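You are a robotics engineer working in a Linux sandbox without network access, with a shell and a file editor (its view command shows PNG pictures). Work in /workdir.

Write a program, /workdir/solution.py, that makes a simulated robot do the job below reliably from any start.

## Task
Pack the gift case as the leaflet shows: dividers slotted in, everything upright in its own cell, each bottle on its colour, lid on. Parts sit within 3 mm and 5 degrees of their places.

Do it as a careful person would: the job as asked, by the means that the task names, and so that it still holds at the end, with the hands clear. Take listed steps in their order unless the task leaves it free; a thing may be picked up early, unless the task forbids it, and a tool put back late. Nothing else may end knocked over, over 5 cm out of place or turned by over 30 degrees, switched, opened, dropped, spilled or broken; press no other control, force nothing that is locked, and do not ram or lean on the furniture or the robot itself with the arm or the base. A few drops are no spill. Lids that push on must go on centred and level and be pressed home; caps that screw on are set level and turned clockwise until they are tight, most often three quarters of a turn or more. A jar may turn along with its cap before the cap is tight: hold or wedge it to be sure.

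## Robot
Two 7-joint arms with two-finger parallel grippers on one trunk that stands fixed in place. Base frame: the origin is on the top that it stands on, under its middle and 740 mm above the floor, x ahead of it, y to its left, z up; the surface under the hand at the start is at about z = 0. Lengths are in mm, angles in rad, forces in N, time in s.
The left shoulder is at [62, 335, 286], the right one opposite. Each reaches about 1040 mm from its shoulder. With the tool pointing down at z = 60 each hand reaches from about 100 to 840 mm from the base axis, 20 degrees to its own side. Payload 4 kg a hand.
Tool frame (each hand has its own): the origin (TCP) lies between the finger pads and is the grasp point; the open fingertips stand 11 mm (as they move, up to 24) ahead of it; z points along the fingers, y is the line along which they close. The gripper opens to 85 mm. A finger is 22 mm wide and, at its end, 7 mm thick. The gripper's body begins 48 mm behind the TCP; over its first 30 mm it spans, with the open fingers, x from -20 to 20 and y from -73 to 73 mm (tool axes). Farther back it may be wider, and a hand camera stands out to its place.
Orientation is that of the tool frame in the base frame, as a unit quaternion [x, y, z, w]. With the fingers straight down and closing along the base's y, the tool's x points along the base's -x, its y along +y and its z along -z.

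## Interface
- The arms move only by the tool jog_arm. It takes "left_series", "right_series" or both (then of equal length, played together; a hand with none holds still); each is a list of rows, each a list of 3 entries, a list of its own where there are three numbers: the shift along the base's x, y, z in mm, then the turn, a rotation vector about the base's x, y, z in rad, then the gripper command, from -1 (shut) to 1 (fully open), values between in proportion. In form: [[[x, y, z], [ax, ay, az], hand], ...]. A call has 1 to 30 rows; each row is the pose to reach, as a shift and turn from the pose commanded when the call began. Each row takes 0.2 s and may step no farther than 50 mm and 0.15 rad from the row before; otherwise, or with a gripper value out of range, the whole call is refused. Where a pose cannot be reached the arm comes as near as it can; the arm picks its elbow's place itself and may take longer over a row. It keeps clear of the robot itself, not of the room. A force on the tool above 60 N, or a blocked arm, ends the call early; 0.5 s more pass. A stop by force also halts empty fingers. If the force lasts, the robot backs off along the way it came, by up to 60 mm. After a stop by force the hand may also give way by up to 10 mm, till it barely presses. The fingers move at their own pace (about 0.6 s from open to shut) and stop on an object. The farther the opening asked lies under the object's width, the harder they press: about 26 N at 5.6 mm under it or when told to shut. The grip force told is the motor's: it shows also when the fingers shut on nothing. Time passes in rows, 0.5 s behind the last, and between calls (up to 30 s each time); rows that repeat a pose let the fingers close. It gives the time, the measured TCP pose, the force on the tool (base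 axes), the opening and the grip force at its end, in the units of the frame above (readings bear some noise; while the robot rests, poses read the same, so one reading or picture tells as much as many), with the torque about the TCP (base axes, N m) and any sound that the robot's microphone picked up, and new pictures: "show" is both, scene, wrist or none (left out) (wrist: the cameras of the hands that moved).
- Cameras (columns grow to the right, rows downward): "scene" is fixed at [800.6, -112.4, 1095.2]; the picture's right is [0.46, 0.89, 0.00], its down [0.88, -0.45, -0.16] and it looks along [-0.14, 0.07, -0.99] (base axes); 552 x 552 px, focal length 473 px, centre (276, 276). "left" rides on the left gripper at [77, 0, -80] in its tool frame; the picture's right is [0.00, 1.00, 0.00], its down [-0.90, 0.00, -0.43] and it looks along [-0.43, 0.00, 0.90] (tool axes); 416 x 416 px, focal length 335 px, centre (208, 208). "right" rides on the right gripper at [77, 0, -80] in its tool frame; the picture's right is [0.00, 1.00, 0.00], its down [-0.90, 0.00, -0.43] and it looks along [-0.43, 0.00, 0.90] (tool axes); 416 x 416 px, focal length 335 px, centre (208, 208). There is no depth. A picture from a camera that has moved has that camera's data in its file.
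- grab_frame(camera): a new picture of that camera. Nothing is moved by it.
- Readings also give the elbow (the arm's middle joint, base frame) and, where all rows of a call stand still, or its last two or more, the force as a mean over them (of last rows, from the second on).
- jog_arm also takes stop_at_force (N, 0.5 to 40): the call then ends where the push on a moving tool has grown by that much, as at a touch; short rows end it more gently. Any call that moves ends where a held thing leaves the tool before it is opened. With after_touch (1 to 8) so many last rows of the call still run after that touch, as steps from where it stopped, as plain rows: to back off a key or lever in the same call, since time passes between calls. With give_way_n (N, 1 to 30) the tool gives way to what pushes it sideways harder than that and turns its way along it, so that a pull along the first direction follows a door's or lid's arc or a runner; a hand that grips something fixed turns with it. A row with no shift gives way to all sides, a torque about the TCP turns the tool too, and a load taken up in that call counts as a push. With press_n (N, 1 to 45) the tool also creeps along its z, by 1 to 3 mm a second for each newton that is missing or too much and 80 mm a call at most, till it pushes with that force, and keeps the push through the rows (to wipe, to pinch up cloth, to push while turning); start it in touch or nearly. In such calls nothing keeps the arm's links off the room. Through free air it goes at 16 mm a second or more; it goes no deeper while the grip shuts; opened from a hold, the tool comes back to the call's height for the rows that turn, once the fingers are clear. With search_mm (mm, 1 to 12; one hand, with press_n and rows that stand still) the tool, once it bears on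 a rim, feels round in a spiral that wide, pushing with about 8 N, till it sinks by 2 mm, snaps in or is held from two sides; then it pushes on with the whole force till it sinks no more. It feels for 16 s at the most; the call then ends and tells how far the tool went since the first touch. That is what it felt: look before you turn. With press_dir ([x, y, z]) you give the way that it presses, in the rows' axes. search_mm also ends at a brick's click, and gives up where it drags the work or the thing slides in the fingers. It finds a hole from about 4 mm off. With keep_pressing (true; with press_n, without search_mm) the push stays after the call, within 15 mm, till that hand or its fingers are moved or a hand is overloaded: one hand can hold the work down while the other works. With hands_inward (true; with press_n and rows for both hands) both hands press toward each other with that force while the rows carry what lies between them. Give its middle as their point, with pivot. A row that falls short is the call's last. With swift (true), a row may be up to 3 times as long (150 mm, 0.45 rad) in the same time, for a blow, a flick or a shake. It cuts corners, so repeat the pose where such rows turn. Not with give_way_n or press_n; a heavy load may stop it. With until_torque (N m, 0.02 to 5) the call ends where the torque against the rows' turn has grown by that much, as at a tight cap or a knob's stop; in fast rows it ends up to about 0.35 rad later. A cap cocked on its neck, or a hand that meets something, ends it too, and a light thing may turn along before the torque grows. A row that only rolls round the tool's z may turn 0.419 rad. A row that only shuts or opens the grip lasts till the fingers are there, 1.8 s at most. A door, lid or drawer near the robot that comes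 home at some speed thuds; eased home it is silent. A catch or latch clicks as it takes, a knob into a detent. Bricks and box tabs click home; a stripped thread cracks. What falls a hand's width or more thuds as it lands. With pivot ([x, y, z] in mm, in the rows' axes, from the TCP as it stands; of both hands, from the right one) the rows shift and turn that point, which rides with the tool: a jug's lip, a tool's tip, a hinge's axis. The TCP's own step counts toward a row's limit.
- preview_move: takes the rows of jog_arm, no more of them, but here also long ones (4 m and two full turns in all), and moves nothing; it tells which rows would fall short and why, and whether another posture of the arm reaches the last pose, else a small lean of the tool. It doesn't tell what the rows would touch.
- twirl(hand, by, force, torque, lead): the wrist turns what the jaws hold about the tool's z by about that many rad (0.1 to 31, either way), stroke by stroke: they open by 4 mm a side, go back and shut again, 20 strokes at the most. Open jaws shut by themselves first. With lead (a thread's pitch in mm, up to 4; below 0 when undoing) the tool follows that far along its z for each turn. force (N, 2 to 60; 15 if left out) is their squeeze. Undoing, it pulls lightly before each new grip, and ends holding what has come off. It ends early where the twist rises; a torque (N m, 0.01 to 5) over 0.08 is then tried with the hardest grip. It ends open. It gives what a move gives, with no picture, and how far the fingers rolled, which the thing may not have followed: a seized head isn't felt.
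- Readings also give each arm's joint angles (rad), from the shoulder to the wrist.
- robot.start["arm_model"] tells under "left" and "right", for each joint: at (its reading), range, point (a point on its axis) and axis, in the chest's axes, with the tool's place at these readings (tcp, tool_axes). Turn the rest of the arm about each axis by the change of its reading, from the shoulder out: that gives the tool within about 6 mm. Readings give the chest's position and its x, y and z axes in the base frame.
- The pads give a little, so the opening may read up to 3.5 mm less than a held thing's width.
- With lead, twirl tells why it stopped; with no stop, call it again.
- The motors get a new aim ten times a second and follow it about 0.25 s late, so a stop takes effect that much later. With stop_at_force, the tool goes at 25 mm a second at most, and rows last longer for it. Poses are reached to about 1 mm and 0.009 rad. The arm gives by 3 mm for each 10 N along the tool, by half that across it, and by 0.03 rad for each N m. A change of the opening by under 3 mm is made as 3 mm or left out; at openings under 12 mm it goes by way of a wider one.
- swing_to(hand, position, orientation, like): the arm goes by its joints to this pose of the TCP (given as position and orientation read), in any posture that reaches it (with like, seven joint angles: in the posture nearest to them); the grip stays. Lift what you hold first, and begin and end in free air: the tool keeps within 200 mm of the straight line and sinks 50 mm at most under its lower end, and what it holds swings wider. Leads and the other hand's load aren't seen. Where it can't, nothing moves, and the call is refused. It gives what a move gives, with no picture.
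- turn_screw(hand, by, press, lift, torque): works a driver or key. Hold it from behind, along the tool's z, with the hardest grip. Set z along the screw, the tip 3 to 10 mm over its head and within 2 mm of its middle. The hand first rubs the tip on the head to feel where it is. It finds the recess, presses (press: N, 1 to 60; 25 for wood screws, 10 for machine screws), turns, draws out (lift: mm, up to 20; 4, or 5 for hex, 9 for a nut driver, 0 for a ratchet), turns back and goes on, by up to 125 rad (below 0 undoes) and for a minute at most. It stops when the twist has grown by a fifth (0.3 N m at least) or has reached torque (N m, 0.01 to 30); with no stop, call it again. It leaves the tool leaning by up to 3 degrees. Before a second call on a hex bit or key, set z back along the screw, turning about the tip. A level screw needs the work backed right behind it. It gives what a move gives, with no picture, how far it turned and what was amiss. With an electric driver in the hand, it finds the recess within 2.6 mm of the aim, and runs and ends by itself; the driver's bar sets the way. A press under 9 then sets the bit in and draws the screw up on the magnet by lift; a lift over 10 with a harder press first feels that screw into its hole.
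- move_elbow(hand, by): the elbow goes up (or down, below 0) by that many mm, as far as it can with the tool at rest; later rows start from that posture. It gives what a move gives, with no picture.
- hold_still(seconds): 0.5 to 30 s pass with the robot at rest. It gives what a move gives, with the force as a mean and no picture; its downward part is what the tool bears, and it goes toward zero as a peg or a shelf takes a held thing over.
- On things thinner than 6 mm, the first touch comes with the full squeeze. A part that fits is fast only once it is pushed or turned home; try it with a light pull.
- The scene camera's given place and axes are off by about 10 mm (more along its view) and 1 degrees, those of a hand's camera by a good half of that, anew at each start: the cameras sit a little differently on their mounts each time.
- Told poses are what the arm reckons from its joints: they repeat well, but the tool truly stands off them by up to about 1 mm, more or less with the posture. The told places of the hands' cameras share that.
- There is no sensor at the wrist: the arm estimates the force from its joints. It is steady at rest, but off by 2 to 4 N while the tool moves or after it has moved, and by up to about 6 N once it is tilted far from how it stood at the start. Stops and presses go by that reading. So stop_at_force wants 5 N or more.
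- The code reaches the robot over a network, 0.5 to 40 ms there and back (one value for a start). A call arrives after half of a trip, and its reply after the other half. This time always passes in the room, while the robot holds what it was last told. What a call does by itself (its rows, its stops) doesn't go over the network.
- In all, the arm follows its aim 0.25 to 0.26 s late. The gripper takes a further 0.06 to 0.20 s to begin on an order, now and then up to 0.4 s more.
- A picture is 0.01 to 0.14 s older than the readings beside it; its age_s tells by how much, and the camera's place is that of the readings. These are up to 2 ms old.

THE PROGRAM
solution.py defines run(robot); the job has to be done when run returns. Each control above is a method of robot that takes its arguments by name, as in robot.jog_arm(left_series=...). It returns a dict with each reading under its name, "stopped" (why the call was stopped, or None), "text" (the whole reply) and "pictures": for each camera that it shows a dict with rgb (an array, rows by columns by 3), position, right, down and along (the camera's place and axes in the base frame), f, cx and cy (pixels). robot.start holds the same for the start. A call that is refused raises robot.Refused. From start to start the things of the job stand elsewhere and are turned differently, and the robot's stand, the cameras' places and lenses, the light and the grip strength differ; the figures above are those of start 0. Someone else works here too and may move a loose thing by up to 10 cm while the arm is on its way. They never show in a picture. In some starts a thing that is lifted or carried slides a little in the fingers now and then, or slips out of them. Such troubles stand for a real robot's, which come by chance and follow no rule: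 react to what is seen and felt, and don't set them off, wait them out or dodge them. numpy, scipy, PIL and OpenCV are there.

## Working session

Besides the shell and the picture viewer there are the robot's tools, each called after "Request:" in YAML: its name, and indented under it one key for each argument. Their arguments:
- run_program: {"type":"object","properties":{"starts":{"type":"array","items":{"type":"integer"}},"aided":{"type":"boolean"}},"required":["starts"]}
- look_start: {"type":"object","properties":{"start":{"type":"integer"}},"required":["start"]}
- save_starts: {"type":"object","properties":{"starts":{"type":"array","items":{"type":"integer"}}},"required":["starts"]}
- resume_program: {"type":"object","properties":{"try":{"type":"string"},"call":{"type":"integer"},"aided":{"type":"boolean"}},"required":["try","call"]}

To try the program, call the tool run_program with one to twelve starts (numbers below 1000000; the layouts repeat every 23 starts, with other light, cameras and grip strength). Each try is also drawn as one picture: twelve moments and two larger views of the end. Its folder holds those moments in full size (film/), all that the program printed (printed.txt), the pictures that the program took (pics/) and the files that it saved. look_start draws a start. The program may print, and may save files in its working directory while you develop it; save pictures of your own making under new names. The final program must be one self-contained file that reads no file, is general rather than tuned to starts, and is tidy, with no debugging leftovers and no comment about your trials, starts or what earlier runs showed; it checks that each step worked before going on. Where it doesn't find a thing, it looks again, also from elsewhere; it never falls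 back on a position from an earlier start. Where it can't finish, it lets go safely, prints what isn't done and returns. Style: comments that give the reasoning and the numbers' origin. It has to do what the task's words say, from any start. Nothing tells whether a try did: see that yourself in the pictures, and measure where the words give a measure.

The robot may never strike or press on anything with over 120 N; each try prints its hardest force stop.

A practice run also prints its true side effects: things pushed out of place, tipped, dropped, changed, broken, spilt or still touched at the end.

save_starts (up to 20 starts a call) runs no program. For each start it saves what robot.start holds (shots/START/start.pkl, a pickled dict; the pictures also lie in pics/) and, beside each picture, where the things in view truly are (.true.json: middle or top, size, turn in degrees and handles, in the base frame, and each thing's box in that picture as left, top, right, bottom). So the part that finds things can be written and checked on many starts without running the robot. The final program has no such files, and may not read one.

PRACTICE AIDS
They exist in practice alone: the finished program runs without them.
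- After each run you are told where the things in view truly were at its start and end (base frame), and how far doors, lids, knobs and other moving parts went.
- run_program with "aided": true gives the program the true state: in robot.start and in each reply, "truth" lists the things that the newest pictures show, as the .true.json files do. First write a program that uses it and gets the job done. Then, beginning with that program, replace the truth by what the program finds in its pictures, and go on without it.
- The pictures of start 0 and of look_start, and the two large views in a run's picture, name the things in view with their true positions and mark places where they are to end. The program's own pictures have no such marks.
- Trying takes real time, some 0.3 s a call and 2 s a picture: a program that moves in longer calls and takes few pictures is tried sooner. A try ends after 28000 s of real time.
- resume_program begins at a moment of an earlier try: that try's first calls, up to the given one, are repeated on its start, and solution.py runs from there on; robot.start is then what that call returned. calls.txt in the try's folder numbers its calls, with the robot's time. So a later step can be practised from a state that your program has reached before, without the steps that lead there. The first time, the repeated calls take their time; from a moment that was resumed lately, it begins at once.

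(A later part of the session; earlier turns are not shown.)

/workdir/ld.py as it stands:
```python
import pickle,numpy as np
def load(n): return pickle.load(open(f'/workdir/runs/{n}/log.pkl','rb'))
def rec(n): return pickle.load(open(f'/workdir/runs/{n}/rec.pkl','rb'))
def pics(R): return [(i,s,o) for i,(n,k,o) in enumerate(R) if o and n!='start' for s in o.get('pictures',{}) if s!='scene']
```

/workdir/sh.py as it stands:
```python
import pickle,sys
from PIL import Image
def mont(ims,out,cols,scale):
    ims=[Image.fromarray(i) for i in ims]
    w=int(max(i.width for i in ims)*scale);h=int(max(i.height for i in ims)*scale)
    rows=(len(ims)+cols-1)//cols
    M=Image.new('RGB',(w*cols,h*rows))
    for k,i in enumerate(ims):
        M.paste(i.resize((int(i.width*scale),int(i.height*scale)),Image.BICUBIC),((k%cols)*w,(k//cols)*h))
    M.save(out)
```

```bash
cd /workdir && cat src/30* src/40*; cat mk.py devwrap.py e8.py ed.py lg.py sm.py
```

```text
# ------------------------------------------------------------------------------------------
# Vision: things are first searched for in top-down maps, then fitted edge by edge
# ------------------------------------------------------------------------------------------

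# A hand camera's place in its tool frame as the robot's data sheet gives it (columns: the
# picture's right, its down, its line of sight). The true mount is calibrated at run time.
NOMINAL_MOUNT = pose((77, 0, -80), [[0, -0.9022, -0.4314], [1, 0, 0], [0, -0.4314, 0.9022]])


def fingers(opening):
    """The fingers in the tool frame, with 2 mm to spare for the doubt about the mount."""
    tip = fingertip(opening) + 2
    inner = max(opening / 2 - 2, 0)
    return [box for side in (-1, 1) for box in (
        Box((-13, side * inner, -20), (13, side * (opening / 2 + 15), tip)),
        Box((-22, side * inner, -80), (22, side * (opening / 2 + 45), tip - 38)))]


def fingertip(opening):
    """How far the tips stand ahead of the TCP: 24 mm when shut, 11 mm when fully open."""
    return 24 - 13 * (opening / 85) ** 2


class View:
    """A hand camera's picture together with the pose that it was taken from."""

    def __init__(self, hand, reply):
        picture = reply["pictures"][hand.side]
        # The camera's axes are told with more digits than the tool's quaternion.
        axes = np.array([picture["right"], picture["down"], picture["along"]]).T
        self.tool = pose(reply[hand.side + "_position"],
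                         Rotation.from_matrix(axes @ NOMINAL_MOUNT[:3, :3].T).as_matrix())
        self.hand = hand
        self.rgb = np.asarray(picture["rgb"], np.float32)
        # Exposure differs between cameras, so edges are judged at a common brightness.
        gain = np.clip(128 / (self.rgb.mean() + 1), 0.7, 3.0)
        self.smooth = cv2.GaussianBlur(self.rgb * np.float32(gain), (0, 0), 0.7)
        self.focal = picture["f"]
        self.centre = np.array([picture["cx"], picture["cy"]]) - 0.5
        self.fingers = [box.within(self.tool) for box in fingers(reply[hand.side + "_width"])]

    @property
    def camera(self):
        return self.tool @ self.hand.mount

    def project(self, points, camera=None):
        camera = self.camera if camera is None else camera
        local = (points - camera[:3, 3]) @ camera[:3, :3]
        return local[..., :2] / np.maximum(local[..., 2:], 1.0) * self.focal + self.centre

    def sees(self, points, solids=(), camera=None):
        camera = self.camera if camera is None else camera
        pixels = self.project(points, camera)
        seen = ((pixels > 3) & (pixels < np.array(self.rgb.shape[1::-1]) - 4)).all(1)
        for solid in [*self.fingers, *solids]:
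            if seen.any():
                seen[seen] = ~solid.hides(points[seen], camera[:3, 3])
        return seen

    def colours(self, points, solids=()):
        """The colours at those of the points that are in sight."""
        pixels = np.round(self.project(points[self.sees(points, solids)])).astype(int)
        return self.rgb[pixels[:, 1], pixels[:, 0]]

    def find_edges(self, pixels, normals, reach):
        """For each pixel, the offset along its normal to the best edge within reach (NaN: none)."""
        step = 0.25
        offsets = np.arange(-reach - 1, reach + 1 + step / 2, step)
        profile = 0
        for aside in (-1.2, 0, 1.2):  # three parallel lines average the grain out
            start = pixels + aside * normals[:, ::-1] * (1, -1)
            grid = (start[:, None] + offsets[:, None] * normals[:, None]).astype(np.float32)
            profile = profile + cv2.remap(self.smooth, grid, None, cv2.INTER_CUBIC,
                                          borderMode=cv2.BORDER_REPLICATE) / 3
        slope = np.linalg.norm(profile[:, 4:] - profile[:, :-4], axis=2)  # per pixel
        offsets = offsets[4:-4]
        before, here, after = slope[:, :-4], slope[:, 2:-2], slope[:, 4:]
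        peak = (here >= slope[:, 1:-3]) & (here >= slope[:, 3:-1]) & (here > 5)  # grain stays under 5
        merit = peak * here / (here + 15) * np.exp(-0.7 * (offsets / reach) ** 2)
        rows, best = np.arange(len(pixels)), merit.argmax(1)
        a, b, c = before[rows, best], here[rows, best], after[rows, best]
        fine = np.clip(step * (c - a) / np.maximum(2 * b - a - c, 1e-6), -step, step)
        return np.where(peak[rows, best], offsets[best] + fine, np.nan)


class Fit:
    """Fits parameters so that shapes' edges fall on the edges in pictures.

    `stage(x)` lists what is to be matched as (view, camera pose, shape, shape's pose). `doubt`
    is the standard deviation of each parameter about its start value. The search along each
    edge's normal narrows through `reaches` (pixels), and stray edges are weighted down.
    """

    def __init__(self, stage, start, doubt, reaches, solids=()):
        start, doubt = np.array(start, float), np.array(doubt, float)
        self.stage, self.x = stage, start.copy()
        for reach in reaches:
            self.match(reach, solids)
            for _ in range(3):
                miss = self.misses(self.x)
                slopes = np.array([self.misses(self.x + 1e-3 * d) - miss for d in np.diag(doubt)]) * 1e3
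                # Neighbouring samples err alike, so each counts as no better than 0.6 px.
                weighted = slopes / (1 + (3.5 * miss / reach) ** 2) ** 2 / max(0.6, reach / 3) ** 2
                normal = weighted @ slopes.T + np.eye(len(doubt))
                self.x = self.x - doubt * np.linalg.solve(
                    normal, weighted @ miss + (self.x - start) / doubt)
        self.match(2.0, solids)
        hits = np.split(abs(self.misses(self.x)) < 0.9, np.cumsum([len(m[0]) for m in self.matches])[:-1])
        self.hits = np.array([hit.sum() for hit in hits])

    def match(self, reach, solids):
        entries = self.stage(self.x)
        self.matches, self.in_sight = [], np.zeros(len(entries), int)
        for k, (view, camera, shape, frame) in enumerate(entries):
            blocking = [*solids] + [solid.within(where) for other, _, thing, where in entries
                                    if other is view for solid in thing.solids]
            edges = moved(frame, shape.edges)
            pixels = view.project(edges[:, :3], camera)
            along = view.project(edges[:, :3] + edges[:, 3:], camera) - pixels
            # An edge seen almost end on (under 0.25 px a mm) has no usable direction.
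            chosen = np.flatnonzero(shape.shows(carry(inverse(frame), camera[:3, 3]))
                                    & (np.linalg.norm(along, axis=1) > 0.25))
            chosen = chosen[view.sees(edges[chosen, :3], blocking, camera)]
            normals = unit(along[chosen, ::-1] * (1, -1))
            offsets = view.find_edges(pixels[chosen], normals, reach) if len(chosen) else np.zeros(0)
            found = ~np.isnan(offsets)
            targets = pixels[chosen] + offsets[:, None] * normals
            self.matches.append((shape.edges[chosen[found], :3], targets[found], normals[found]))
            self.in_sight[k] = len(chosen)

    def misses(self, x):
        return np.concatenate([
            ((view.project(carry(frame, points), camera) - targets) * normals).sum(1)
            for (view, camera, _, frame), (points, targets, normals) in zip(self.stage(x), self.matches)])

    def support(self, entries=slice(None)):
        """The share of the edges in sight that the pictures bear out; 0 with too few in sight."""
        in_sight = self.in_sight[entries].sum()
        return self.hits[entries].sum() / in_sight if in_sight >= 12 else 0.0

    def least_support(self, entries):
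        """The same for the worst of those entries that have a fair number of edges in sight."""
        return min([hits / count for hits, count in zip(self.hits[entries], self.in_sight[entries]) if count >= 60],
                   default=self.support(entries))


class EdgeMaps:
    """Several pictures' edges, laid on level planes over the table and averaged.

    Edges that lie in such a plane fall on each other, while all others smear out. A cell holds
    strength and direction as (cos 2a, sin 2a), so that light-dark and dark-light count alike.
    Edges are taken at every mm, and then pooled in cells of 2 mm.
    """

    def __init__(self, views, blur, xs=(260, 780), ys=(-600, 680)):
        self.views, self.blur, self.planes = views, blur, {}
        self.fine = np.stack(np.meshgrid(np.arange(*xs, 1.0), np.arange(*ys, 1.0), indexing="ij"), -1)
        self.grid = self.fine[::2, ::2]
        self.free = np.ones(self.grid.shape[:2], bool)

    def plane(self, z):
        if z not in self.planes:
            size = self.fine.shape[:2]
            points = np.dstack([self.fine, np.full(size, z)])
            coarse = points[2::4, 2::4]
            total, count = np.zeros((*size, 2), np.float32), np.zeros(size, np.float32)
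            for view in self.views:
                seen = view.sees(coarse.reshape(-1, 3)).reshape(coarse.shape[:2])
                if not seen.any():
                    continue
                seen = cv2.resize(cv2.erode(seen.astype(np.float32), np.ones((2, 2))), size[::-1])
                x, y, width, height = cv2.boundingRect((seen > 0).astype(np.uint8))
                window = np.s_[max(y - 2, 0):y + height + 2, max(x - 2, 0):x + width + 2]
                flat = cv2.remap(view.smooth, view.project(points[window]).astype(np.float32), None,
                                 cv2.INTER_LINEAR, borderMode=cv2.BORDER_REPLICATE)
                gx, gy = np.gradient(flat, axis=(0, 1))
                doubled = np.dstack([(gx * gx - gy * gy).sum(2), 2 * (gx * gy).sum(2)])
                strength = np.linalg.norm(doubled, axis=2, keepdims=True)
                total[window] += seen[window][..., None] * doubled / (strength + 8.0 ** 2)  # half at 8 levels a mm
                count += seen
            self.planes[z] = cv2.GaussianBlur(total / (count[..., None] + 0.3), (0, 0), self.blur)[::2, ::2]
        return self.planes[z]

    def score(self, edges):
        """How well level edges match, from -1 to 1, if they are shifted to each cell."""
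        half = np.ceil(abs(edges[:, :2]).max(0) / 2).astype(int)
        total = 0
        for z in np.unique(edges[:, 2]):
            level = edges[edges[:, 2] == z]
            stencil = np.zeros((*(2 * half + 1), 2), np.float32)
            cells = np.round(level[:, :2] / 2).astype(int) + half
            np.add.at(stencil, tuple(cells.T),
                      np.c_[level[:, 4] ** 2 - level[:, 3] ** 2, -2 * level[:, 3] * level[:, 4]])
            padded = np.pad(self.plane(z), [(half[0],) * 2, (half[1],) * 2, (0, 0)])
            total = total + cv2.matchTemplate(padded, stencil, cv2.TM_CCORR)
        return total / len(edges)

    def occupy(self, thing):
        """Keeps later searches 12 mm clear of a thing's footprint."""
        own = (self.grid - place_of(thing.frame)[:2]) @ thing.frame[:2, :2]
        self.free &= (abs(own) > thing.half + 12).any(2)

    def matches(self, edges, yaws, count, apart, ground=MAT):
        """Yields the best matches as (score, pose), best first and `apart` mm from each other."""
        best, best_yaw = np.full(self.free.shape, -1.0), np.zeros(self.free.shape)
        for yaw in yaws:
            score = self.score(moved(upright(0, 0, ground, yaw), edges))
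            best_yaw[score > best] = yaw
            best = np.maximum(best, score)
        for _ in range(count):
            best[~self.free] = -1
            cell = np.unravel_index(best.argmax(), best.shape)
            yield best[cell], upright(*self.grid[cell], ground, best_yaw[cell])
            best[np.linalg.norm(self.grid - self.grid[cell], axis=2) < apart] = -1

# ------------------------------------------------------------------------------------------
# The arms
# ------------------------------------------------------------------------------------------

POINTING_DOWN = pose(turn=np.diag([-1.0, 1.0, -1.0]))
CAMERA_TILT = 0.446    # between the line of sight and the fingers
WRIST_BACK = 310       # from the TCP to the wrist's centre, by the arm model
WRIST_REACH = 722      # from the shoulder to the wrist: 735 stretched out, less a margin
HEADINGS = (-0.25, 5.0)  # the wrist joint's range as a yaw of the left hand; mirrored for the right


def tool_pose(place, yaw, lean=0.0):
    """The fingers pointing down. At yaw 0 the camera is on the robot's side and looks away from
    it; a positive lean tips the line of sight toward the vertical."""
    return upright(*place, yaw) @ pose(turn=(0, lean, 0)) @ POINTING_DOWN


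def gripper(width, opening):
    """Points all over the room that a hand takes up while it shuts on a width, in the tool frame:
    fingers 22 wide and 7 to 12.5 thick, knuckles, body and camera."""
    back, across, along = np.meshgrid(np.arange(0, 140, 4), np.linspace(0, 1, 6), np.linspace(-1, 1, 7))
    inner = np.interp(back, (68, 72), (width / 2, 0))
    outer = np.interp(back, (0, 6, 38, 45, 58, 94, 120), [*opening / 2 + np.array([7, 12.5, 12.5, 31, 31]), 68, 45])
    half = np.c_[(along * np.interp(back, (38, 45, 94, 120), (11, 14, 20, 45))).ravel(),
                 (inner + across * (outer - inner)).ravel(), fingertip(width) - back.ravel()]
    camera = np.mgrid[55:101:5, -25:26:5, -105:-59:15].reshape(3, -1).T
    return np.vstack([half, half * (1, -1, 1), camera])


def pinched(held):
    """A pose in the tool frame, squared to the pads. They are flat and centre what they hold, so
    it can only slide and pivot between them."""
    y, z = np.array([0, np.sign(held[1, 1]), 0]), unit(held[:3, 2] * (1, 0, 1))
    return pose(place_of(held) * (1, 0, 1), np.c_[np.cross(y, z), y, z])


class Hand:
    """One arm. Moves are planned from the measured pose, so errors never add up."""

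    def __init__(self, robot, side, readings):
        self.robot, self.side, self.readings = robot, side, readings
        self.sign = 1 if side == "left" else -1
        self.shoulder = np.array([62.0, self.sign * 335.0, 286.0])
        self.mount = NOMINAL_MOUNT
        self.opening = 85.0
        self.wide = None  # while it grips: the opening that it came with
        self.held = None  # the pose of what it holds, in the tool frame

    def reading(self, name):
        return np.array(self.readings[f"{self.side}_{name}"], float)

    @property
    def tool(self):
        return pose(self.reading("position"), Rotation.from_quat(self.reading("orientation")).as_matrix())

    @property
    def empty(self):
        """The fingers meet each other, or nothing: the motor idles at under 1 N."""
        return self.reading("width") < 1 or self.reading("grip_force") < 2

    def heading(self, frame):
        """A tool pose's yaw, unwrapped so that its cut lies in the wrist's dead angle."""
        quaternion = Rotation.from_matrix((frame @ POINTING_DOWN)[:3, :3]).as_quat()
        middle = self.sign * np.mean(HEADINGS)
        return middle + wrap(2 * np.arctan2(quaternion[2], quaternion[3]) - middle)

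    def stretch(self, frame):
        return np.linalg.norm(carry(frame, (0, 0, -WRIST_BACK)) - self.shoulder)

    def reaches(self, *frames):
        return all(self.stretch(frame) <= WRIST_REACH
                   and HEADINGS[0] <= self.sign * self.heading(frame) <= HEADINGS[1] for frame in frames)

    def aimed(self, target, distance, yaw, slant, row=0.1):
        """The tool pose whose camera looks at a point from `slant` off the vertical. The point
        lies `row` rad above the picture's centre, since the fingers fill the lower corners."""
        frame = tool_pose((0, 0, 0), yaw, CAMERA_TILT - slant - row)
        sight = np.array([np.cos(yaw) * np.sin(slant), np.sin(yaw) * np.sin(slant), -np.cos(slant)])
        frame[:3, 3] = target - distance * sight - place_of(frame @ self.mount)
        return frame

    def call(self, control, **arguments):
        try:
            reply = getattr(self.robot, control)(**arguments)
        except self.robot.Refused as refusal:
            raise Trouble(f"the {self.side} arm refused a move: {refusal}") from refusal
        self.readings.update(reply)
        return reply

    def send(self, rows, **options):
        """Plays rows of (shift, turn) and gives the reply."""
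        grip = self.opening / 42.5 - 1
        series = [[[float(v) for v in shift], [float(v) for v in turn], grip] for shift, turn in rows]
        reply = self.call("jog_arm", **{self.side + "_series": series}, **options)
        if self.held is not None and (self.empty or "left the tool" in (reply["stopped"] or "")):
            self.held = None
            raise Trouble("it slipped out of the fingers")
        return reply

    def move(self, goal, step=45.0):
        """Goes straight to a pose through free air, starting and ending gently."""
        start = self.tool
        yaws = np.array([self.heading(start), self.heading(goal)])
        tilts = np.array([turn_between(tool_pose((0, 0, 0), yaw), frame)
                          for yaw, frame in zip(yaws, (start, goal))])
        places = np.array([place_of(start), place_of(goal)])
        angle = abs(yaws[1] - yaws[0]) + np.linalg.norm(tilts[1] - tilts[0])
        # A cosine ramp peaks at pi / 2 of its mean speed; a row may turn 0.15 rad at most.
        count = int(np.pi / 2 * max(np.linalg.norm(places[1] - places[0]) / step, angle / 0.14)) + 1
        path = []
        for share in (1 - np.cos(np.pi * np.arange(1, count + 1) / count)) / 2:
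            mix = np.array([1 - share, share])
            path.append(pose(mix @ places, mix @ tilts) @ tool_pose((0, 0, 0), mix @ yaws))
        for first in range(0, count, 22):  # 22 rows stay under half a turn
            part = path[first:first + 22]
            reply = self.send([(place_of(f) - place_of(start), turn_between(start, f)) for f in part])
            if reply["stopped"]:
                raise Trouble(f"the {self.side} arm was stopped: {reply['stopped']}")
            start = part[-1]
        if np.linalg.norm(place_of(self.tool) - places[1]) > 12:
            raise Trouble(f"the {self.side} arm cannot reach {np.round(places[1])}")

    def nudge(self, shift, turn=(0, 0, 0), step=4.0, touch=None):
        """A slow move from the commanded pose; true if it ended at a push of `touch` newtons."""
        count = min(30, int(max(np.linalg.norm(shift) / step, np.linalg.norm(turn) / 0.05)) + 1)
        rows = [(np.multiply(shift, k / count), np.multiply(turn, k / count)) for k in range(1, count + 1)]
        return bool(self.send(rows, **({"stop_at_force": touch} if touch else {}))["stopped"])

    def lower(self, goal, step=4.0, touch=6):
        """Goes slowly to a pose close by, feeling for obstacles; true if it met one."""
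        return self.nudge(place_of(goal) - place_of(self.tool), step=step, touch=touch)

    def rise(self, height, step=25.0):
        if self.tool[2, 3] < height - 2:
            self.move(raised(self.tool, height - self.tool[2, 3]), step)

    def settle(self, held, goal, tolerance):
        """Brings a frame that rides with the tool to a goal, more finely than single moves can.

        The arm makes no step under about 1 mm or 0.009 rad, but reads its pose far better. So each
        correction is made by way of a small detour, until a reading is good.
        """
        for _ in range(6):
            now = self.tool @ held
            shift, turn = place_of(goal) - place_of(now), turn_between(now, goal)
            LOG("     settle", shift, turn * 1e3)
            turn[abs(turn) < (0.007, 0.007, 0.004)] = 0
            if not turn.any() and np.hypot(*shift[:2]) < tolerance and abs(shift[2]) < 1.5:
                break
            shift -= np.cross(turn, place_of(now) - place_of(self.tool))
            shift[abs(shift) < (tolerance / 2, tolerance / 2, 0.7)] = 0
            # Under 1 mm, much of the error is the last move's chance, which the next won't repeat.
            shift -= np.clip(0.5 * shift, -0.3, 0.3)
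            detour = shift - np.sign(shift) * (2, 2, 0) + UP, turn - 0.02 * np.sign(turn)
            self.send([detour, detour, (shift, turn)])

    def set_opening(self, opening):
        self.opening, self.held, self.wide = float(opening), None, None
        self.send([((0, 0, 0), (0, 0, 0))] * 3)

    def grasp(self, part, width):
        """Shuts the fingers on a part. The width that they come to shows whether it is there."""
        opening = self.opening
        self.set_opening(part.squeeze)
        if self.empty or not -3.5 <= self.reading("width") - width <= 1.5:  # the pads give by 3.5 at most
            self.set_opening(opening)
            raise Missing(part)
        self.held, self.wide = inverse(self.tool) @ part.frame, opening

    def release(self):
        if self.wide:
            self.set_opening(self.wide)

    def look(self):
        """A picture is up to 0.14 s older than the readings, so it is taken after a pause."""
        return View(self, self.send([((0, 0, 0), (0, 0, 0))], show="wrist"))

    def resting_pose(self):
        """Out of the other arm's way, and well above the leaflet (275 mm high)."""
        return tool_pose((450, self.sign * 430, 340), self.sign * np.pi / 2)

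    def rest(self):
        if np.linalg.norm(place_of(self.tool) - place_of(self.resting_pose())) > 5:
            self.rise(230)
            self.move(self.resting_pose())

    def unwind(self):
        """Swings to the resting pose in the elbow-up posture that HEADINGS holds for."""
        goal = self.resting_pose()
        posture = (-0.6, 0.45, -0.7, 1.4, 0.3, 1.5, 1.4)  # both arms read alike in mirrored postures
        swing = dict(hand=self.side, position=place_of(goal).tolist(), like=list(posture),
                     orientation=Rotation.from_matrix(goal[:3, :3]).as_quat().tolist())
        try:
            self.call("swing_to", **swing)
        except Trouble:  # from nearer by, the swing is shorter
            self.move(pose(place_of(goal), self.tool[:3, :3]))
            self.call("swing_to", **swing)
import glob,sys
src=''.join(open(f).read() for f in sorted(glob.glob('/workdir/src/*.py')))
for f in sys.argv[1:]: src+='\n'+open(f).read()
open('/workdir/solution.py','w').write(src.rstrip()+'\n')

# ---------------- development wrapper ----------------
import pickle as _pk, time as _tm, traceback as _tb
np.set_printoptions(precision=2,suppress=True,linewidth=220)
_LOGF=open('log.txt','w'); _REC=[]
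def LOG(*a): print(*a,file=_LOGF,flush=True)
class _Rec:
    def __init__(s,r): s._r=r; s.start=r.start; s.Refused=r.Refused; s.n=0; _REC.append(('start',{},dict(r.start)))
    def __getattr__(s,name):
        f=getattr(s._r,name)
        def g(**kw):
            s.n+=1
            try: o=f(**kw)
            except Exception as e: LOG('#%d'%s.n,name,'REFUSED',e); _REC.append((name,kw,None)); raise
            _REC.append((name,kw,{k:v for k,v in o.items() if k!='text'}))
            side=kw.get('hand') or ('left' if 'left_series' in kw else 'right')
            extra=[k+':'+str(o[k])[:60] for k in o if 'reach' in k or 'sound' in k or 'short' in k or 'heard' in k]
            if side+'_position' in o: LOG('  #%d'%s.n,name[:3],side[0],o['t'],len(kw.get(side+'_series',[])),o[side+'_position'],'F',o[side+'_force'],'w',o[side+'_width'],{k:v for k,v in kw.items() if k in('stop_at_force','show','press_n')} or '',(o['stopped'] or '')[:90],*extra)
            return o
        return g
_run=run
def run(robot):
    try: _run(_Rec(robot))
    except Exception: LOG(_tb.format_exc()); raise
    finally: _pk.dump(_REC,open('rec.pkl','wb'))

def run(robot):
    j=Job(robot); b=j.bench; rng=np.random.default_rng()
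    for hand in j.hands: hand.unwind(); hand.set_opening(85)
    j.calibrate()
    take=j.take; dropped=set()
    def take2(hand,part,grip):
        take(hand,part,grip)
        if isinstance(part,Divider) and part.name not in dropped:
            dropped.add(part.name); s=rng.choice((-1,1))
            a=(s*rng.uniform(1,3),rng.uniform(-1,1),-rng.uniform(20,55)); t=(0,-s*rng.uniform(.03,.2),0)
            LOG('DROP',part.name,a,t)
            hand.nudge(a,t,step=10); hand.set_opening(14)
            r=robot.grab_frame(camera='scene')
            raise Trouble('dropped for the test')
    j.take=take2
    try:
        for p in b.parts[:5]: j.pack(p)
        if b.lid.ground<MAT: j.pack(b.lid)
    except Trouble as t: print('FAILED',t)
    for h in j.hands: h.rest()
    print([p.name for p in b.parts if p.packed])
def sub(f,a,b):
    s=open(f).read(); assert a in s,(f,a); open(f,'w').write(s.replace(a,b,1))
def between(f,a,b,new):
    s=open(f).read(); i=s.index(a); j=s.index(b,i) if b else len(s); open(f,'w').write(s[:i]+new+s[j:])
P,V,B,Hd,J=['/workdir/src/'+n+'.py' for n in('25_parts','30_vision','35_bench','40_hand','50_job')]
import sys,re
skip=False
for l in open(f'runs/{sys.argv[1]}/log.txt'):
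    if l.startswith(('DROP','fallen',' [','grip','===','   seated','   BLOCKED','   down','refit lid','   cand','calibrate')) or 'stopped' in l or 'REFUSED' in l or (len(sys.argv)>2 and l.startswith(('   foot','sight'))): print(l.rstrip()[:200])
import sys,re,numpy as np
np.set_printoptions(precision=1,suppress=True,linewidth=200)
def arr(l,k=0): return np.array(re.findall(r'\[([^\]]*)\]',l)[k].replace(',',' ').split(),float)
for run in sys.argv[1:]:
    print('##',run)
    for blk in open(f'runs/{run}/log.txt').read().split('=== pack ')[1:]:
        L=blk.split('\n'); S=[arr(l) for l in L if l.startswith('sight')]; N=[arr(l,1) for l in L if l.startswith('sight')]
        rf=[float(re.findall(r'\] ([\d.]+) \[',l)[-1]) for l in L if l.startswith('refit')]
        g=lambda key:[l for l in L if l.strip().startswith(key)]
        held=[arr(l,1) for l in g('foot')]
        print(f'{L[0][:15]:15}','rf',min(rf,default=0),'n',len(S),'sup',*(np.round(np.min(S,0),2) if S else []),'edges',*(np.min(N,0).astype(int) if S else []),'B'*len(g('BLOCKED')),
              'held',*(held[-1:]),'down',*[arr(l)[2].round(1) for l in g('down')],'seat',*[f"{arr(l)}{l.split('tilt')[1]}" for l in g('seated')])
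```

```bash
cd /workdir && ls runs | tail -8; cat runs/025_start7/printed.txt; python lg.py 025_start7 | grep -v cand | cut -c1-170 | tail -60
```

```text
024_start1
024_start2
024_start3
024_start4
025_start3
025_start4
025_start6
025_start7
Starting over with the long divider: dropped for the test.
Starting over with the short divider 1: dropped for the test.
Starting over with the short divider 2: the short divider 2 is not where it was last seen.
Starting over with the short divider 2: the short divider 2 is not where it was last seen.
Starting over with the short divider 2: the short divider 2 is not where it was last seen.
Starting over with the short divider 2: the short divider 2 is not where it was last seen.
Starting over with the short divider 2: the short divider 2 is not where it was last seen.
Starting over with the short divider 2: the short divider 2 is not where it was last seen.
Starting over with the short divider 2: the short divider 2 is not where it was last seen.
FAILED the short divider 2 could not be packed
['long divider', 'short divider 1']
calibrate left [524.75  70.45   8.26   1.57] [ 0.3  -4.5  -1.81] [-3.04  0.12 -9.79] 0.94 0.8201133144475921 [525.    70.     0.49  -3.14  -1.55]
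calibrate right [525.29  69.67   8.27   1.57] [0.3  4.73 1.51] [-11.36  -3.1    2.76] 0.95 0.8716119828815977 [525.    68.99  -1.01   8.07   3.98]
refit lid 1 [ 419.94 -262.12    8.  ] [-0.12  0.06 -0.36  0.    0.    0.01] 0.94 [200 176] 2450
=== pack long divider
DROP long divider (np.float64(1.440941255444992), -0.6925248930034638, -28.14398036541013) (0, np.float64(-0.187487063622607), 0)
refit lid 1 [ 419.85 -262.07    8.  ] [ 0.04  0.09 -0.47  0.    0.    0.  ] 0.93 [305 187] 1890
fallen 0.9415075169965661 [[   0.      0.     -1.    592.25]
 [   1.      0.      0.   -221.12]
 [   0.     -1.     -0.     23.39]
 [   0.      0.      0.      1.  ]]
=== pack long divider
grip -6.108780406661028 36 56.0 [  0.   -10.86  28.  ] 0.14895063444438839
   down [ 0.92 -0.46 -0.75]
   seated [ 1.04 -0.23  0.04] tilt 1
=== pack short divider 1
DROP short divider 1 (np.float64(-2.5036326115253806), 0.5638699008790984, -37.148928631693586) (0, np.float64(0.07099737107568449), 0)
refit lid 1 [ 419.84 -261.95    8.  ] [ 0.12  0.02 -0.69  0.    0.    0.  ] 0.93 [279 161] 1727
fallen 0.8246791459591447 [[  -0.      0.76   -0.66  646.71]
 [  -1.     -0.     -0.   -155.09]
 [  -0.      0.66    0.76    8.86]
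 [   0.      0.      0.      1.  ]]
=== pack short divider 1
=== pack short divider 1
   down [ 0.56  0.1  16.8 ]
   seated [-0.77  0.07 -0.28] tilt 6
=== pack short divider 2
refit lid 1 [ 419.73 -262.16    8.  ] [-0.21  0.1  -0.2   0.    0.   -0.  ] 0.92 [218 183] 1760
=== pack short divider 2
refit lid 1 [ 419.77 -262.14    8.  ] [ 0.01 -0.04 -0.34  0.    0.    0.  ] 0.92 [307 185] 1890
=== pack short divider 2
refit lid 1 [ 419.74 -262.03    8.  ] [ 0.11  0.03 -0.64  0.    0.   -0.  ] 0.93 [278 163] 1728
=== pack short divider 2
refit lid 1 [ 419.87 -262.08    8.  ] [-0.04 -0.13 -0.36  0.    0.    0.  ] 0.94 [216 181] 1788
=== pack short divider 2
refit lid 1 [ 419.66 -262.11    8.  ] [-0.04  0.21 -0.35  0.    0.   -0.  ] 0.93 [310 185] 1898
=== pack short divider 2
refit lid 1 [ 419.61 -262.12    8.  ] [-0.02  0.05 -0.4   0.    0.   -0.  ] 0.93 [281 160] 1728
=== pack short divider 2
```

```bash
cd /workdir && cat runs/025_start3/printed.txt; python lg.py 025_start3 | cut -c1-170 | tail -90; cat show.py dev.py
```

```text
Starting over with the long divider: dropped for the test.
Starting over with the short divider 1: dropped for the test.
Starting over with the short divider 2: dropped for the test.
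Starting over with the short divider 2: there is no way at the short divider 2.
Starting over with the short divider 2: it slipped out of the fingers.
Starting over with the short divider 2: there is no way at the short divider 2.
Starting over with the short divider 2: there is no way at the short divider 2.
Starting over with the short divider 2: there is no way at the short divider 2.
FAILED the short divider 2 could not be packed
['long divider', 'short divider 1']
   cand 0.7 [ 641.37 -207.95   30.21] [ 0.66 -0.01  0.75]
   cand 0.7 [ 641.17 -207.94   30.23] [ 0.66 -0.01  0.75]
   cand 0.65 [ 641.37 -207.95   30.21] [-0.66  0.01 -0.75]
   cand 0.65 [ 641.17 -207.94   30.27] [-0.66  0.01 -0.75]
fallen 0.7055676686865441 [[  -0.     -0.75    0.66  622.78]
 [   1.     -0.01   -0.01 -207.78]
 [   0.01    0.66    0.75    9.16]
 [   0.      0.      0.      1.  ]]
=== pack short divider 1
=== pack short divider 1
   down [-1.26 -0.39 16.64]
   seated [-0.23 -0.74  0.08] tilt 8
=== pack short divider 2
DROP short divider 2 (np.float64(-2.8837500964363842), 0.5847568289166907, -24.018779992989593) (0, np.float64(0.17727612347157257), 0)
refit lid 1 [ 450.11 -270.      8.  ] [-0.08 -0.18  0.08 -0.    0.    0.  ] 0.91 [280 224] 1946
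   cand 0.67 [ 641.48 -207.93   29.45] [0.67 0.   0.74]
   cand 0.67 [ 641.47 -207.93   29.49] [0.67 0.   0.74]
   cand 0.66 [ 641.36 -207.88   30.07] [ 0.67 -0.01  0.75]
   cand 0.63 [ 606.58 -334.63   24.1 ] [1.   0.01 0.07]
   cand 0.62 [ 606.73 -334.47   24.21] [1.   0.01 0.04]
   cand 0.6 [ 606.7  -334.24   24.14] [1.   0.01 0.06]
fallen 0.6707117463247907 [[   0.     -0.74    0.67  622.72]
 [   1.      0.      0.   -207.96]
 [  -0.      0.67    0.74    8.66]
 [   0.      0.      0.      1.  ]]
=== pack short divider 2
refit lid 1 [ 449.81 -269.45    8.  ] [ 0.55  0.3  -0.59 -0.    0.   -0.  ] 0.99 [176] 176
refit lid 1 [ 449.66 -270.04    8.  ] [-0.59  0.15 -1.46  0.    0.    0.  ] 0.9 [177 106] 283
refit lid 1 [ 551.16 -481.87    0.  ] [-1.02 -0.09 -0.6   0.    0.    0.  ] 0.86 [275 349] 1397
   cand 0.73 [ 641.54 -207.42   29.18] [ 0.67 -0.    0.74]
   cand 0.72 [ 641.28 -207.77   30.12] [ 0.66 -0.01  0.75]
   cand 0.72 [ 641.28 -207.79   30.15] [ 0.66 -0.01  0.75]
   cand 0.72 [ 641.28 -207.79   30.15] [ 0.66 -0.01  0.75]
   cand 0.71 [ 641.6  -207.45   29.26] [ 0.67 -0.    0.74]
   cand 0.66 [ 606.94 -334.43   24.01] [1.   0.02 0.05]
fallen 0.7253514579173705 [[  -0.01   -0.74    0.67  622.76]
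 [   1.     -0.01   -0.   -207.34]
 [   0.01    0.67    0.74    8.41]
 [   0.      0.      0.      1.  ]]
=== pack short divider 2
refit lid 1 [ 550.72 -481.72    0.  ] [ 0.44 -0.15 -0.63  0.   -0.   -0.  ] 0.93 [180 355] 1191
   cand 0.7 [ 606.93 -334.66   24.04] [1.   0.01 0.03]
   cand 0.69 [ 641.61 -208.     29.19] [0.67 0.   0.74]
   cand 0.69 [ 606.63 -334.56   24.27] [1.   0.02 0.04]
   cand 0.69 [ 606.62 -334.56   24.27] [1.   0.02 0.04]
   cand 0.69 [ 606.64 -334.57   24.26] [1.   0.02 0.04]
   cand 0.68 [ 606.61 -334.56   24.3 ] [1.   0.02 0.04]
fallen 0.6973034240440885 [[  -0.01   -0.03    1.    578.94]
 [   1.     -0.      0.01 -335.07]
 [   0.      1.      0.03   23.23]
 [   0.      0.      0.      1.  ]]
=== pack short divider 2
grip -5.262039802596892 56 56.0 [13.5  17.36 28.  ] 1.6799160254452221
  #475 jog l 1043.6 18 [580.1, -194.4, 224.5] F [2.5, -2.2, -0.4] w 0.0  stopped in row 13 (left hand): the held thing left the tool; the commanded pose is now the heard:
refit lid 1 [ 550.91 -481.7     0.  ] [-0.19 -0.01 -1.07  0.   -0.    0.  ] 0.95 [267 234] 1220
   cand 0.69 [ 641.47 -207.81   29.26] [0.67 0.   0.74]
   cand 0.68 [ 641.45 -207.83   29.3 ] [0.67 0.   0.74]
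   cand 0.68 [ 641.45 -207.82   29.31] [0.67 0.   0.74]
   cand 0.68 [ 641.45 -207.83   29.32] [0.67 0.   0.74]
   cand 0.61 [ 641.45 -207.82   29.31] [-0.67 -0.   -0.74]
   cand 0.61 [ 641.47 -207.81   29.26] [-0.67 -0.   -0.74]
fallen 0.6857239991798506 [[   0.     -0.74    0.67  622.63]
 [   1.      0.01    0.   -207.91]
 [  -0.01    0.67    0.74    8.54]
 [   0.      0.      0.      1.  ]]
=== pack short divider 2
refit lid 1 [ 551.04 -481.72    0.  ] [-0.12  0.01 -0.71  0.    0.    0.  ] 0.86 [279 350] 1529
   cand 0.73 [ 641.72 -207.7    28.62] [0.68 0.   0.73]
   cand 0.69 [ 641.54 -207.91   29.23] [0.67 0.01 0.74]
   cand 0.69 [ 641.48 -207.9    29.29] [0.67 0.01 0.74]
   cand 0.69 [ 641.47 -207.91   29.36] [0.67 0.01 0.74]
   cand 0.69 [ 641.47 -207.91   29.36] [0.67 0.01 0.74]
   cand 0.65 [ 641.72 -207.7    28.62] [-0.68 -0.   -0.73]
fallen 0.7319682054588976 [[  -0.     -0.73    0.68  622.67]
 [   1.      0.      0.   -207.83]
 [  -0.      0.68    0.73    8.1 ]
 [   0.      0.      0.      1.  ]]
=== pack short divider 2
refit lid 1 [ 550.72 -481.78    0.  ] [ 0.31  0.07 -1.5   0.   -0.   -0.  ] 0.94 [178 354] 1331
   cand 0.76 [ 641.39 -207.75   30.21] [ 0.66 -0.01  0.75]
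   cand 0.75 [ 641.36 -207.76   30.4 ] [ 0.66 -0.01  0.75]
   cand 0.75 [ 641.36 -207.77   30.43] [ 0.66 -0.01  0.75]
   cand 0.75 [ 641.36 -207.77   30.43] [ 0.66 -0.01  0.75]
   cand 0.75 [ 641.36 -207.77   30.43] [ 0.66 -0.01  0.75]
   cand 0.7 [ 641.39 -207.75   30.21] [-0.66  0.01 -0.75]
fallen 0.7551426996759966 [[  -0.     -0.75    0.66  622.77]
 [   1.     -0.01   -0.01 -207.58]
 [   0.01    0.66    0.75    9.29]
 [   0.      0.      0.      1.  ]]
=== pack short divider 2
from dev import *
run=sys.argv[1]; R,Vw,C=replay(run)
ids=[int(a) for a in sys.argv[2:]]
mont([Vw[i].rgb.astype(np.uint8) for i in ids],'v/a.png',3 if len(ids)!=4 else 2,1.3)
import glob,pickle,time,sys
exec(''.join(open(f).read() for f in sorted(glob.glob('/workdir/src/*.py'))))
from ld import load
def LOG(*a):
    if VERB: print(*a)
VERB=[1]
from sh import mont
np.set_printoptions(precision=2,suppress=True,linewidth=200)
class H:
    def __init__(s,side): s.side=side; s.mount=NOMINAL_MOUNT.copy()
def draw(view,shapes,scale=2,camera=None,solids=()):
    im=cv2.resize(view.rgb.astype(np.uint8),None,fx=scale,fy=scale,interpolation=cv2.INTER_CUBIC)
    sol=[*solids]+[s for sh in shapes for s in sh.solids]
    for sh,col in zip(shapes,[(0,255,255),(255,0,255),(0,255,0),(255,0,0),(0,0,255)]*9):
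        P=sh.edges[:,:3]; P=P[view.sees(P,sol,camera)]
        for u in view.project(P,camera): cv2.circle(im,tuple(np.round(((u+.5)*scale-.5)*16).astype(int)),12,col,-1,cv2.LINE_AA,4)
    return im
from ld import rec,pics
NAMES={'measure':'bar measure','recipe tube':'recipe tube','green bottle':'mint','yellow bottle':'lemon','orange bottle':'ginger','red bottle':'cherry','blue bottle':'lavender','purple bottle':'elder','brown bottle':'cinnamon','cream bottle':'vanilla','lid':'lid','long divider':'long'}
def truth(start):
    import json
    T=[]
    for c in ('scene','left','right'): T+=json.load(open(f'/workdir/shots/{start%23}/pics/000_{c}.true.json'))['things']
    return T
def draw(view,shapes,scale=2,camera=None,solids=()):
    camera=view.camera if camera is None else camera
    im=cv2.resize(view.rgb.astype(np.uint8),None,fx=scale,fy=scale,interpolation=cv2.INTER_CUBIC)
    sol=[*solids]+[s for sh in shapes for s in sh.solids]
    for sh,col in zip(shapes,[(0,255,255),(255,0,255),(0,255,0),(255,0,0),(0,0,255)]*9):
        P=sh.edges[sh.shows(camera[:3,3]),:3]; P=P[view.sees(P,sol,camera)]
        for u in view.project(P,camera): cv2.circle(im,tuple(np.round(((u+.5)*scale-.5)*16).astype(int)),12,col,-1,cv2.LINE_AA,4)
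    return im
class Lazy:
    def __init__(s,d,hs): s.d=d; s.hands=hs
    def __getitem__(s,i): return View(*s.d[i])
    def keys(s): return s.d.keys()
def replay(run):
    """hands with calibrated mounts, and views by call number"""
    import re
    R=rec(run); hs={s:H(s) for s in('left','right')}
    for l in open(f'/workdir/runs/{run}/log.txt'):
        if l.startswith('calibrate'):
            g=[np.array(a.split(),float) for a in re.findall(r'\[([^\]]*)\]',l)]; hs[l.split()[1]].mount=NOMINAL_MOUNT@pose(g[1],g[2]/1e3); C=g[0]
    return R,Lazy({i:(hs[s],o) for i,s,o in pics(R)},hs),C
def crop(im,view,point,size,scale=2):
    u=((view.project(np.array([point],float))[0]+.5)*scale).astype(int); im=np.pad(im,((size,size),(size,size),(0,0)))
    return im[u[1]+size//2:u[1]+size//2+size,u[0]+size//2:u[0]+size//2+size]

_RP={}
def sights(run):
    if run not in _RP: _RP.clear(); _RP[run]=replay(run)
    return pickle.load(open(f'/workdir/runs/{run}/sights.pkl','rb')),_RP[run][1]
def bench_at(d):
    b=Bench(); b.case.frame=d['state']['case'].copy()
    for p,(f,k) in zip(b.parts,d['state']['parts']): p.frame,p.packed=f,k
    return b,b.parts[d['part']]
```

```bash
cd /workdir && awk '/=== pack short divider 2/{n++} n==1' runs/025_start7/log.txt | cut -c1-200 | head -30; echo; grep -n "refit short\|refit long" runs/025_start7/log.txt | cut -c1-150 | head -60
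```

```text
=== pack short divider 2
  #281 jog l 611.6 22 [493.6, 338.5, 316.1] F [0.2, -0.5, -1.8] w 85.1  
  #282 jog l 614.5 12 [449.9, 429.8, 340.4] F [-1.1, 0.4, -1.3] w 85.1  
  #283 jog r 618.8 18 [564.0, -155.5, 220.3] F [-0.7, -1.0, -1.2] w 14.1  
  #284 jog r 619.5 1 [564.8, -154.8, 220.5] F [-0.9, -1.0, -0.9] w 14.1 {'show': 'wrist'} 
refit short divider 2 1 [ 609.52 -155.78    8.  ] [-0.71 -0.22 -0.02 -0.   -0.   -0.  ] 0.71 [162] 162
  #285 jog r 621.6 4 [608.7, -156.3, 145.2] F [-1.2, -0.3, -0.3] w 14.1  
  #286 jog r 624.5 12 [609.6, -156.0, 99.5] F [0.1, -0.9, -0.8] w 14.1 {'stop_at_force': 6} 
  #287 jog r 625.2 1 [609.4, -155.9, 100.1] F [0.0, -0.9, -0.8] w 14.1 {'show': 'wrist'} 
refit short divider 2 1 [ 609.52 -155.77    8.  ] [ 0.01 -0.   -0.2  -0.   -0.   -0.  ] 0.73 [162 116] 278
     settle [0.12 0.13 0.  ] [ 7.07  1.41 -7.47]
  #288 jog r 626.3 3 [609.7, -155.6, 100.3] F [0.3, -2.0, -0.6] w 14.1  
     settle [-0.18 -0.17 -0.2 ] [-2.83  0.    2.42]
  #289 jog r 628.4 8 [609.3, -155.7, 70.8] F [-0.4, -0.9, -0.8] w 14.1 {'stop_at_force': 6} 
  #290 jog r 634.3 3 [610.8, -155.5, 77.9] F [-0.8, -0.6, 6.8] w 6.4  
  #291 jog r 636.6 3 [611.3, -155.2, 80.0] F [-0.1, -1.2, -2.3] w 14.1  
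  #292 jog l 637.7 3 [450.1, 430.2, 369.7] F [-1.5, -1.3, 0.5] w 85.1  
  #293 jog r 639.8 4 [609.2, -155.7, 100.8] F [-0.1, 0.3, -1.0] w 14.1  
  #294 jog r 641.2 5 [609.6, -156.4, 175.9] F [0.5, -1.5, -1.8] w 14.1  
  #295 jog r 642.6 4 [608.5, -155.6, 229.4] F [1.7, -0.7, -1.3] w 14.1  
  #296 jog r 645.5 12 [450.7, -430.4, 339.3] F [0.0, -0.7, -1.7] w 14.1  
  #297 jog l 646.4 2 [450.5, 429.9, 339.6] F [0.3, 1.1, -0.4] w 85.1  
  #298 jog l 648.2 6 [440.0, 560.0, 323.6] F [-0.3, -0.9, 0.5] w 85.1  
  #299 jog l 648.9 1 [440.0, 559.5, 323.9] F [-0.3, -0.9, 0.6] w 85.1 {'show': 'wrist'} 
  #300 jog l 650.6 5 [440.1, 418.9, 322.7] F [-1.5, 0.2, -0.1] w 85.1  
  #301 jog l 651.3 1 [440.1, 419.3, 322.6] F [-1.6, 0.1, -0.1] w 85.1 {'show': 'wrist'} 
  #302 jog l 652.9 5 [440.5, 278.8, 322.3] F [-1.4, 0.9, 0.1] w 85.1  
  #303 jog l 653.6 1 [440.6, 279.2, 322.2] F [-1.3, 0.9, 0.0] w 85.1 {'show': 'wrist'} 
  #304 jog l 655.3 5 [439.6, 139.3, 323.1] F [-1.8, -0.2, -1.0] w 85.1  
  #305 jog l 656.0 1 [439.7, 139.8, 323.2] F [-1.8, -0.3, -1.0] w 85.1 {'show': 'wrist'} 

93:refit long divider 1 [ 560.   -220.33    8.  ] [-0.33 -0.   -0.31 -0.   -0.   -0.  ] 0.87 [189  88] 2648
94:refit short divider 1 1 [ 660.23 -155.26    8.  ] [-1.26 -0.22 -1.03 -0.   -0.   -0.01] 0.91 [106   0] 1341
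95:refit short divider 2 1 [ 610.14 -155.29    8.  ] [-1.29 -0.13 -0.73  0.    0.   -0.01] 0.89 [106   0] 1359
96:refit short divider 3 1 [ 660.04 -285.27    8.  ] [ 0.73 -0.05 -0.89 -0.    0.   -0.01] 0.91 [130  93] 1032
97:refit short divider 4 1 [ 610.02 -285.31    8.  ] [ 0.69 -0.03 -0.6   0.    0.   -0.01] 0.91 [117  94] 1106
101:refit long divider 1 [ 560.08 -219.79    8.  ] [ 0.53 -0.08 -0.08 -0.   -0.    0.  ] 0.93 [224] 224
105:refit long divider 1 [ 560.04 -219.47    8.  ] [ 0.32  0.04  0.14 -0.    0.   -0.  ] 1.0 [224 104] 328
161:refit long divider 2 [520.17  67.34  14.  ] [-2.82  4.73 -0.39  0.    0.   -0.01] 0.2 [0 0] 2171
162:refit short divider 1 1 [ 660.14 -155.18    8.  ] [ 0.08  0.09 -0.59 -0.    0.   -0.  ] 0.89 [75  0] 855
163:refit short divider 2 1 [ 610.07 -155.22    8.  ] [ 0.07  0.07 -0.59 -0.    0.   -0.  ] 0.92 [75  0] 1016
164:refit short divider 3 1 [ 659.83 -285.26    8.  ] [ 0.01  0.21 -0.34 -0.   -0.   -0.  ] 0.9 [163  68] 639
165:refit short divider 4 1 [ 609.92 -285.26    8.  ] [ 0.06  0.1  -0.44  0.    0.   -0.  ] 0.93 [129  69] 757
188:refit long divider 2 [ 562.95 -221.01    8.  ] [-0.68 -2.95  0.39  0.   -0.    0.  ] 0.11 [229 220] 2615
190:refit long divider 2 [ 610.01 -217.92    7.27] [-2.37 -0.05 -0.73 -0.    0.   -0.01] 0.69 [306 223] 2273
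191:refit long divider 2 [ 610.01 -217.91    7.27] [ 9.62 -0.17 -0.73 -0.    0.   -0.01] 0.69 [306 223] 2273
192:refit long divider 2 [ 593.54 -219.19   25.79] [ 1.13 -1.43  3.79 -0.06 -0.    0.02] 0.46 [181 188] 1956
193:refit long divider 2 [ 592.72 -229.97   27.58] [ 2.33 -0.58  5.58 -0.08 -0.04  0.03] 0.4 [178 171] 2005
194:refit long divider 2 [ 594.64 -220.42    9.18] [-0.11  1.61  0.39  0.02 -0.   -0.01] 0.59 [143 201] 2043
195:refit long divider 2 [ 594.67 -207.61    9.16] [0.65 1.58 0.37 0.01 0.01 0.02] 0.53 [163 197] 1953
196:refit long divider 2 [ 593.89 -223.08   24.22] [-2.75 -1.32  2.25 -0.01  0.    0.02] 0.52 [215 197] 2195
197:refit long divider 2 [ 593.92 -227.97   23.99] [ 4.29 -1.41  2.04 -0.01 -0.01 -0.02] 0.51 [221 183] 2161
198:refit long divider 2 [ 586.1  -361.41    6.45] [ 0.02 -2.11 -1.43 -0.06  0.01  0.01] 0.48 [114   0] 1295
199:refit long divider 2 [ 640.82 -221.42   -3.64] [  0.77 -12.03  -7.36  -0.14  -0.01  -0.01] 0.25 [146 148] 1462
200:refit long divider 2 [ 629.5  -217.41   22.49] [ 0.9   0.37 -0.51  0.02 -0.01 -0.  ] 0.28 [306 222] 1908
201:refit long divider 2 [ 629.38 -230.24   22.61] [ 0.07  0.54 -0.48  0.02 -0.01 -0.  ] 0.3 [306 199] 1864
202:refit long divider 2 [ 698.59 -213.97    5.48] [ 1.66 -3.6  -1.46 -0.04 -0.   -0.01] 0.45 [255 162] 1198
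203:refit long divider 2 [ 698.56 -228.62    5.52] [ 0.31 -3.59 -1.42 -0.05 -0.01 -0.01] 0.45 [256 163] 1191
204:refit long divider 2 [ 537.05 -221.99   23.22] [ 0.29 -0.57  0.79  0.02 -0.01 -0.01] 0.4 [198 216] 2601
205:refit long divider 2 [ 593.29 -221.04   19.35] [-1.24 -1.76 -3.48  0.51 -0.01 -0.01] 0.54 [134 187] 2350
206:refit long divider 2 [ 592.25 -221.12   23.26] [-1.09 16.18 -0.1   0.52 -0.01 -0.  ] 0.99 [136 246] 2348
207:refit long divider 2 [ 592.27 -176.14   23.51] [-0.07 16.4   0.02  0.53 -0.01 -0.01] 0.76 [158 215] 2205
208:refit long divider 2 [ 592.25 -221.12   23.28] [-1.17  0.07 -0.16  0.52 -0.01 -0.  ] 0.99 [136 246] 2348
209:refit long divider 2 [ 536.25 -221.09   23.25] [ 1.17 -1.13  1.86  0.52 -0.02 -0.  ] 0.8 [161 228] 2400
210:refit long divider 1 [ 591.87 -221.14   18.51] [ 0.87  9.21  0.63  0.16 -0.01 -0.  ] 0.83 [134 248] 2473
211:refit long divider 2 [ 592.27 -176.14   23.52] [ 1.87 14.15  1.55  0.26 -0.01 -0.  ] 0.76 [158 215] 2205
212:refit long divider 2 [ 592.25 -221.12   23.29] [-1.17 -0.11 -0.21  0.26 -0.01 -0.  ] 0.99 [136 246] 2348
213:refit long divider 2 [ 536.25 -221.09   23.26] [ 1.24 -0.74  2.01  0.26  0.02  0.  ] 0.8 [161 228] 2400
214:refit long divider 2 [ 592.25 -221.12   23.27] [ 0.83 13.77 -0.16  0.   -0.01 -0.  ] 0.99 [136 246] 2348
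215:refit long divider 2 [ 592.27 -176.14   23.52] [ 3.85 14.02 -0.14  0.   -0.01 -0.  ] 0.76 [158 215] 2205
216:refit long divider 1 [ 592.25 -221.12   23.3 ] [ 0.83 -0.2  -0.15  0.   -0.01 -0.  ] 0.99 [136 246] 2348
217:refit long divider 1 [ 592.26 -176.13   23.56] [ 1.84  0.06 -0.16  0.   -0.01 -0.  ] 0.76 [158 215] 2206
338:refit short divider 1 1 [ 659.9  -155.45    8.  ] [-0.27  0.25 -0.1  -0.   -0.    0.01] 0.94 [163] 163
342:refit short divider 1 1 [ 660.18 -155.7     8.  ] [-0.25 -0.28 -0.68  0.    0.   -0.  ] 1.0 [164 116] 280
404:refit short divider 1 2 [525.06   3.15  14.  ] [ 0.13 -0.42  0.01  0.    0.    0.  ] 0.19 [0 0] 820
405:refit short divider 2 1 [ 609.3  -155.07    8.  ] [ 0.15  0.76 -0.13 -0.    0.    0.  ] 0.77 [39  0] 979
406:refit short divider 3 1 [ 659.88 -285.25    8.  ] [ 0.01 -0.05 -0.23  0.   -0.    0.  ] 0.89 [181  20] 443
407:refit short divider 4 1 [ 609.95 -285.16    8.  ] [ 0.09 -0.02 -0.79  0.    0.    0.01] 0.94 [154  22] 614
430:refit short divider 1 2 [ 661.33 -143.26    8.  ] [12.   -1.08  0.07 -0.    0.   -0.  ] 0.3 [181  51] 903
432:refit short divider 1 1 [ 609.84 -285.38    7.51] [-0.91 -0.26 -0.49 -0.    0.    0.02] 0.92 [156  70] 1077
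433:refit short divider 1 1 [ 610.23 -155.56    7.54] [-0.77  2.13 -0.46  0.07 -0.    0.02] 0.87 [159  98] 986
434:refit short divider 1 2 [ 609.38 -155.54   12.54] [-0.78  1.28 -9.46  0.04  0.    0.01] 0.64 [150  88] 1091
435:refit short divider 1 2 [ 609.89 -285.37    7.51] [ -0.95   1.79 -14.49  -0.     0.     0.02] 0.92 [156  74] 1088
436:refit short divider 1 1 [ 670.1  -286.19    8.02] [-0.03 -3.94  0.67 -0.08 -0.01  0.02] 0.74 [147 109] 530
437:refit short divider 1 2 [520.48 -57.16   2.15] [ 3.69 -8.46 -4.19 -0.04 -0.    0.02] 0.6 [58  0] 572
438:refit short divider 1 2 [ 665.95 -285.53    8.07] [ -0.7   -7.71 -12.75  -0.15   0.     0.02] 0.82 [168  67] 542
439:refit short divider 1 2 [524.99 -64.56  19.51] [ 1.1  -0.48 -2.85  0.01 -0.01  0.02] 0.43 [53  0] 674
440:refit short divider 1 2 [ 646.71 -155.09    8.86] [ 0.62  9.27 -5.22  0.19  0.01  0.01] 0.98 [149 115] 894
441:refit short divider 1 2 [ 640.69 -284.68    5.8 ] [ 0.38 -0.95 -2.86  0.02  0.01  0.01] 0.3 [149 123] 788
442:refit short divider 1 2 [ 629.6  -286.41   22.26] [-0.12  0.18 -0.67  0.02 -0.    0.01] 0.29 [181 156] 1004
443:refit short divider 1 2 [ 634.25 -154.77   15.06] [-1.55 -1.99 -7.73 -0.    0.02  0.01] 0.66 [179 106] 1050
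```

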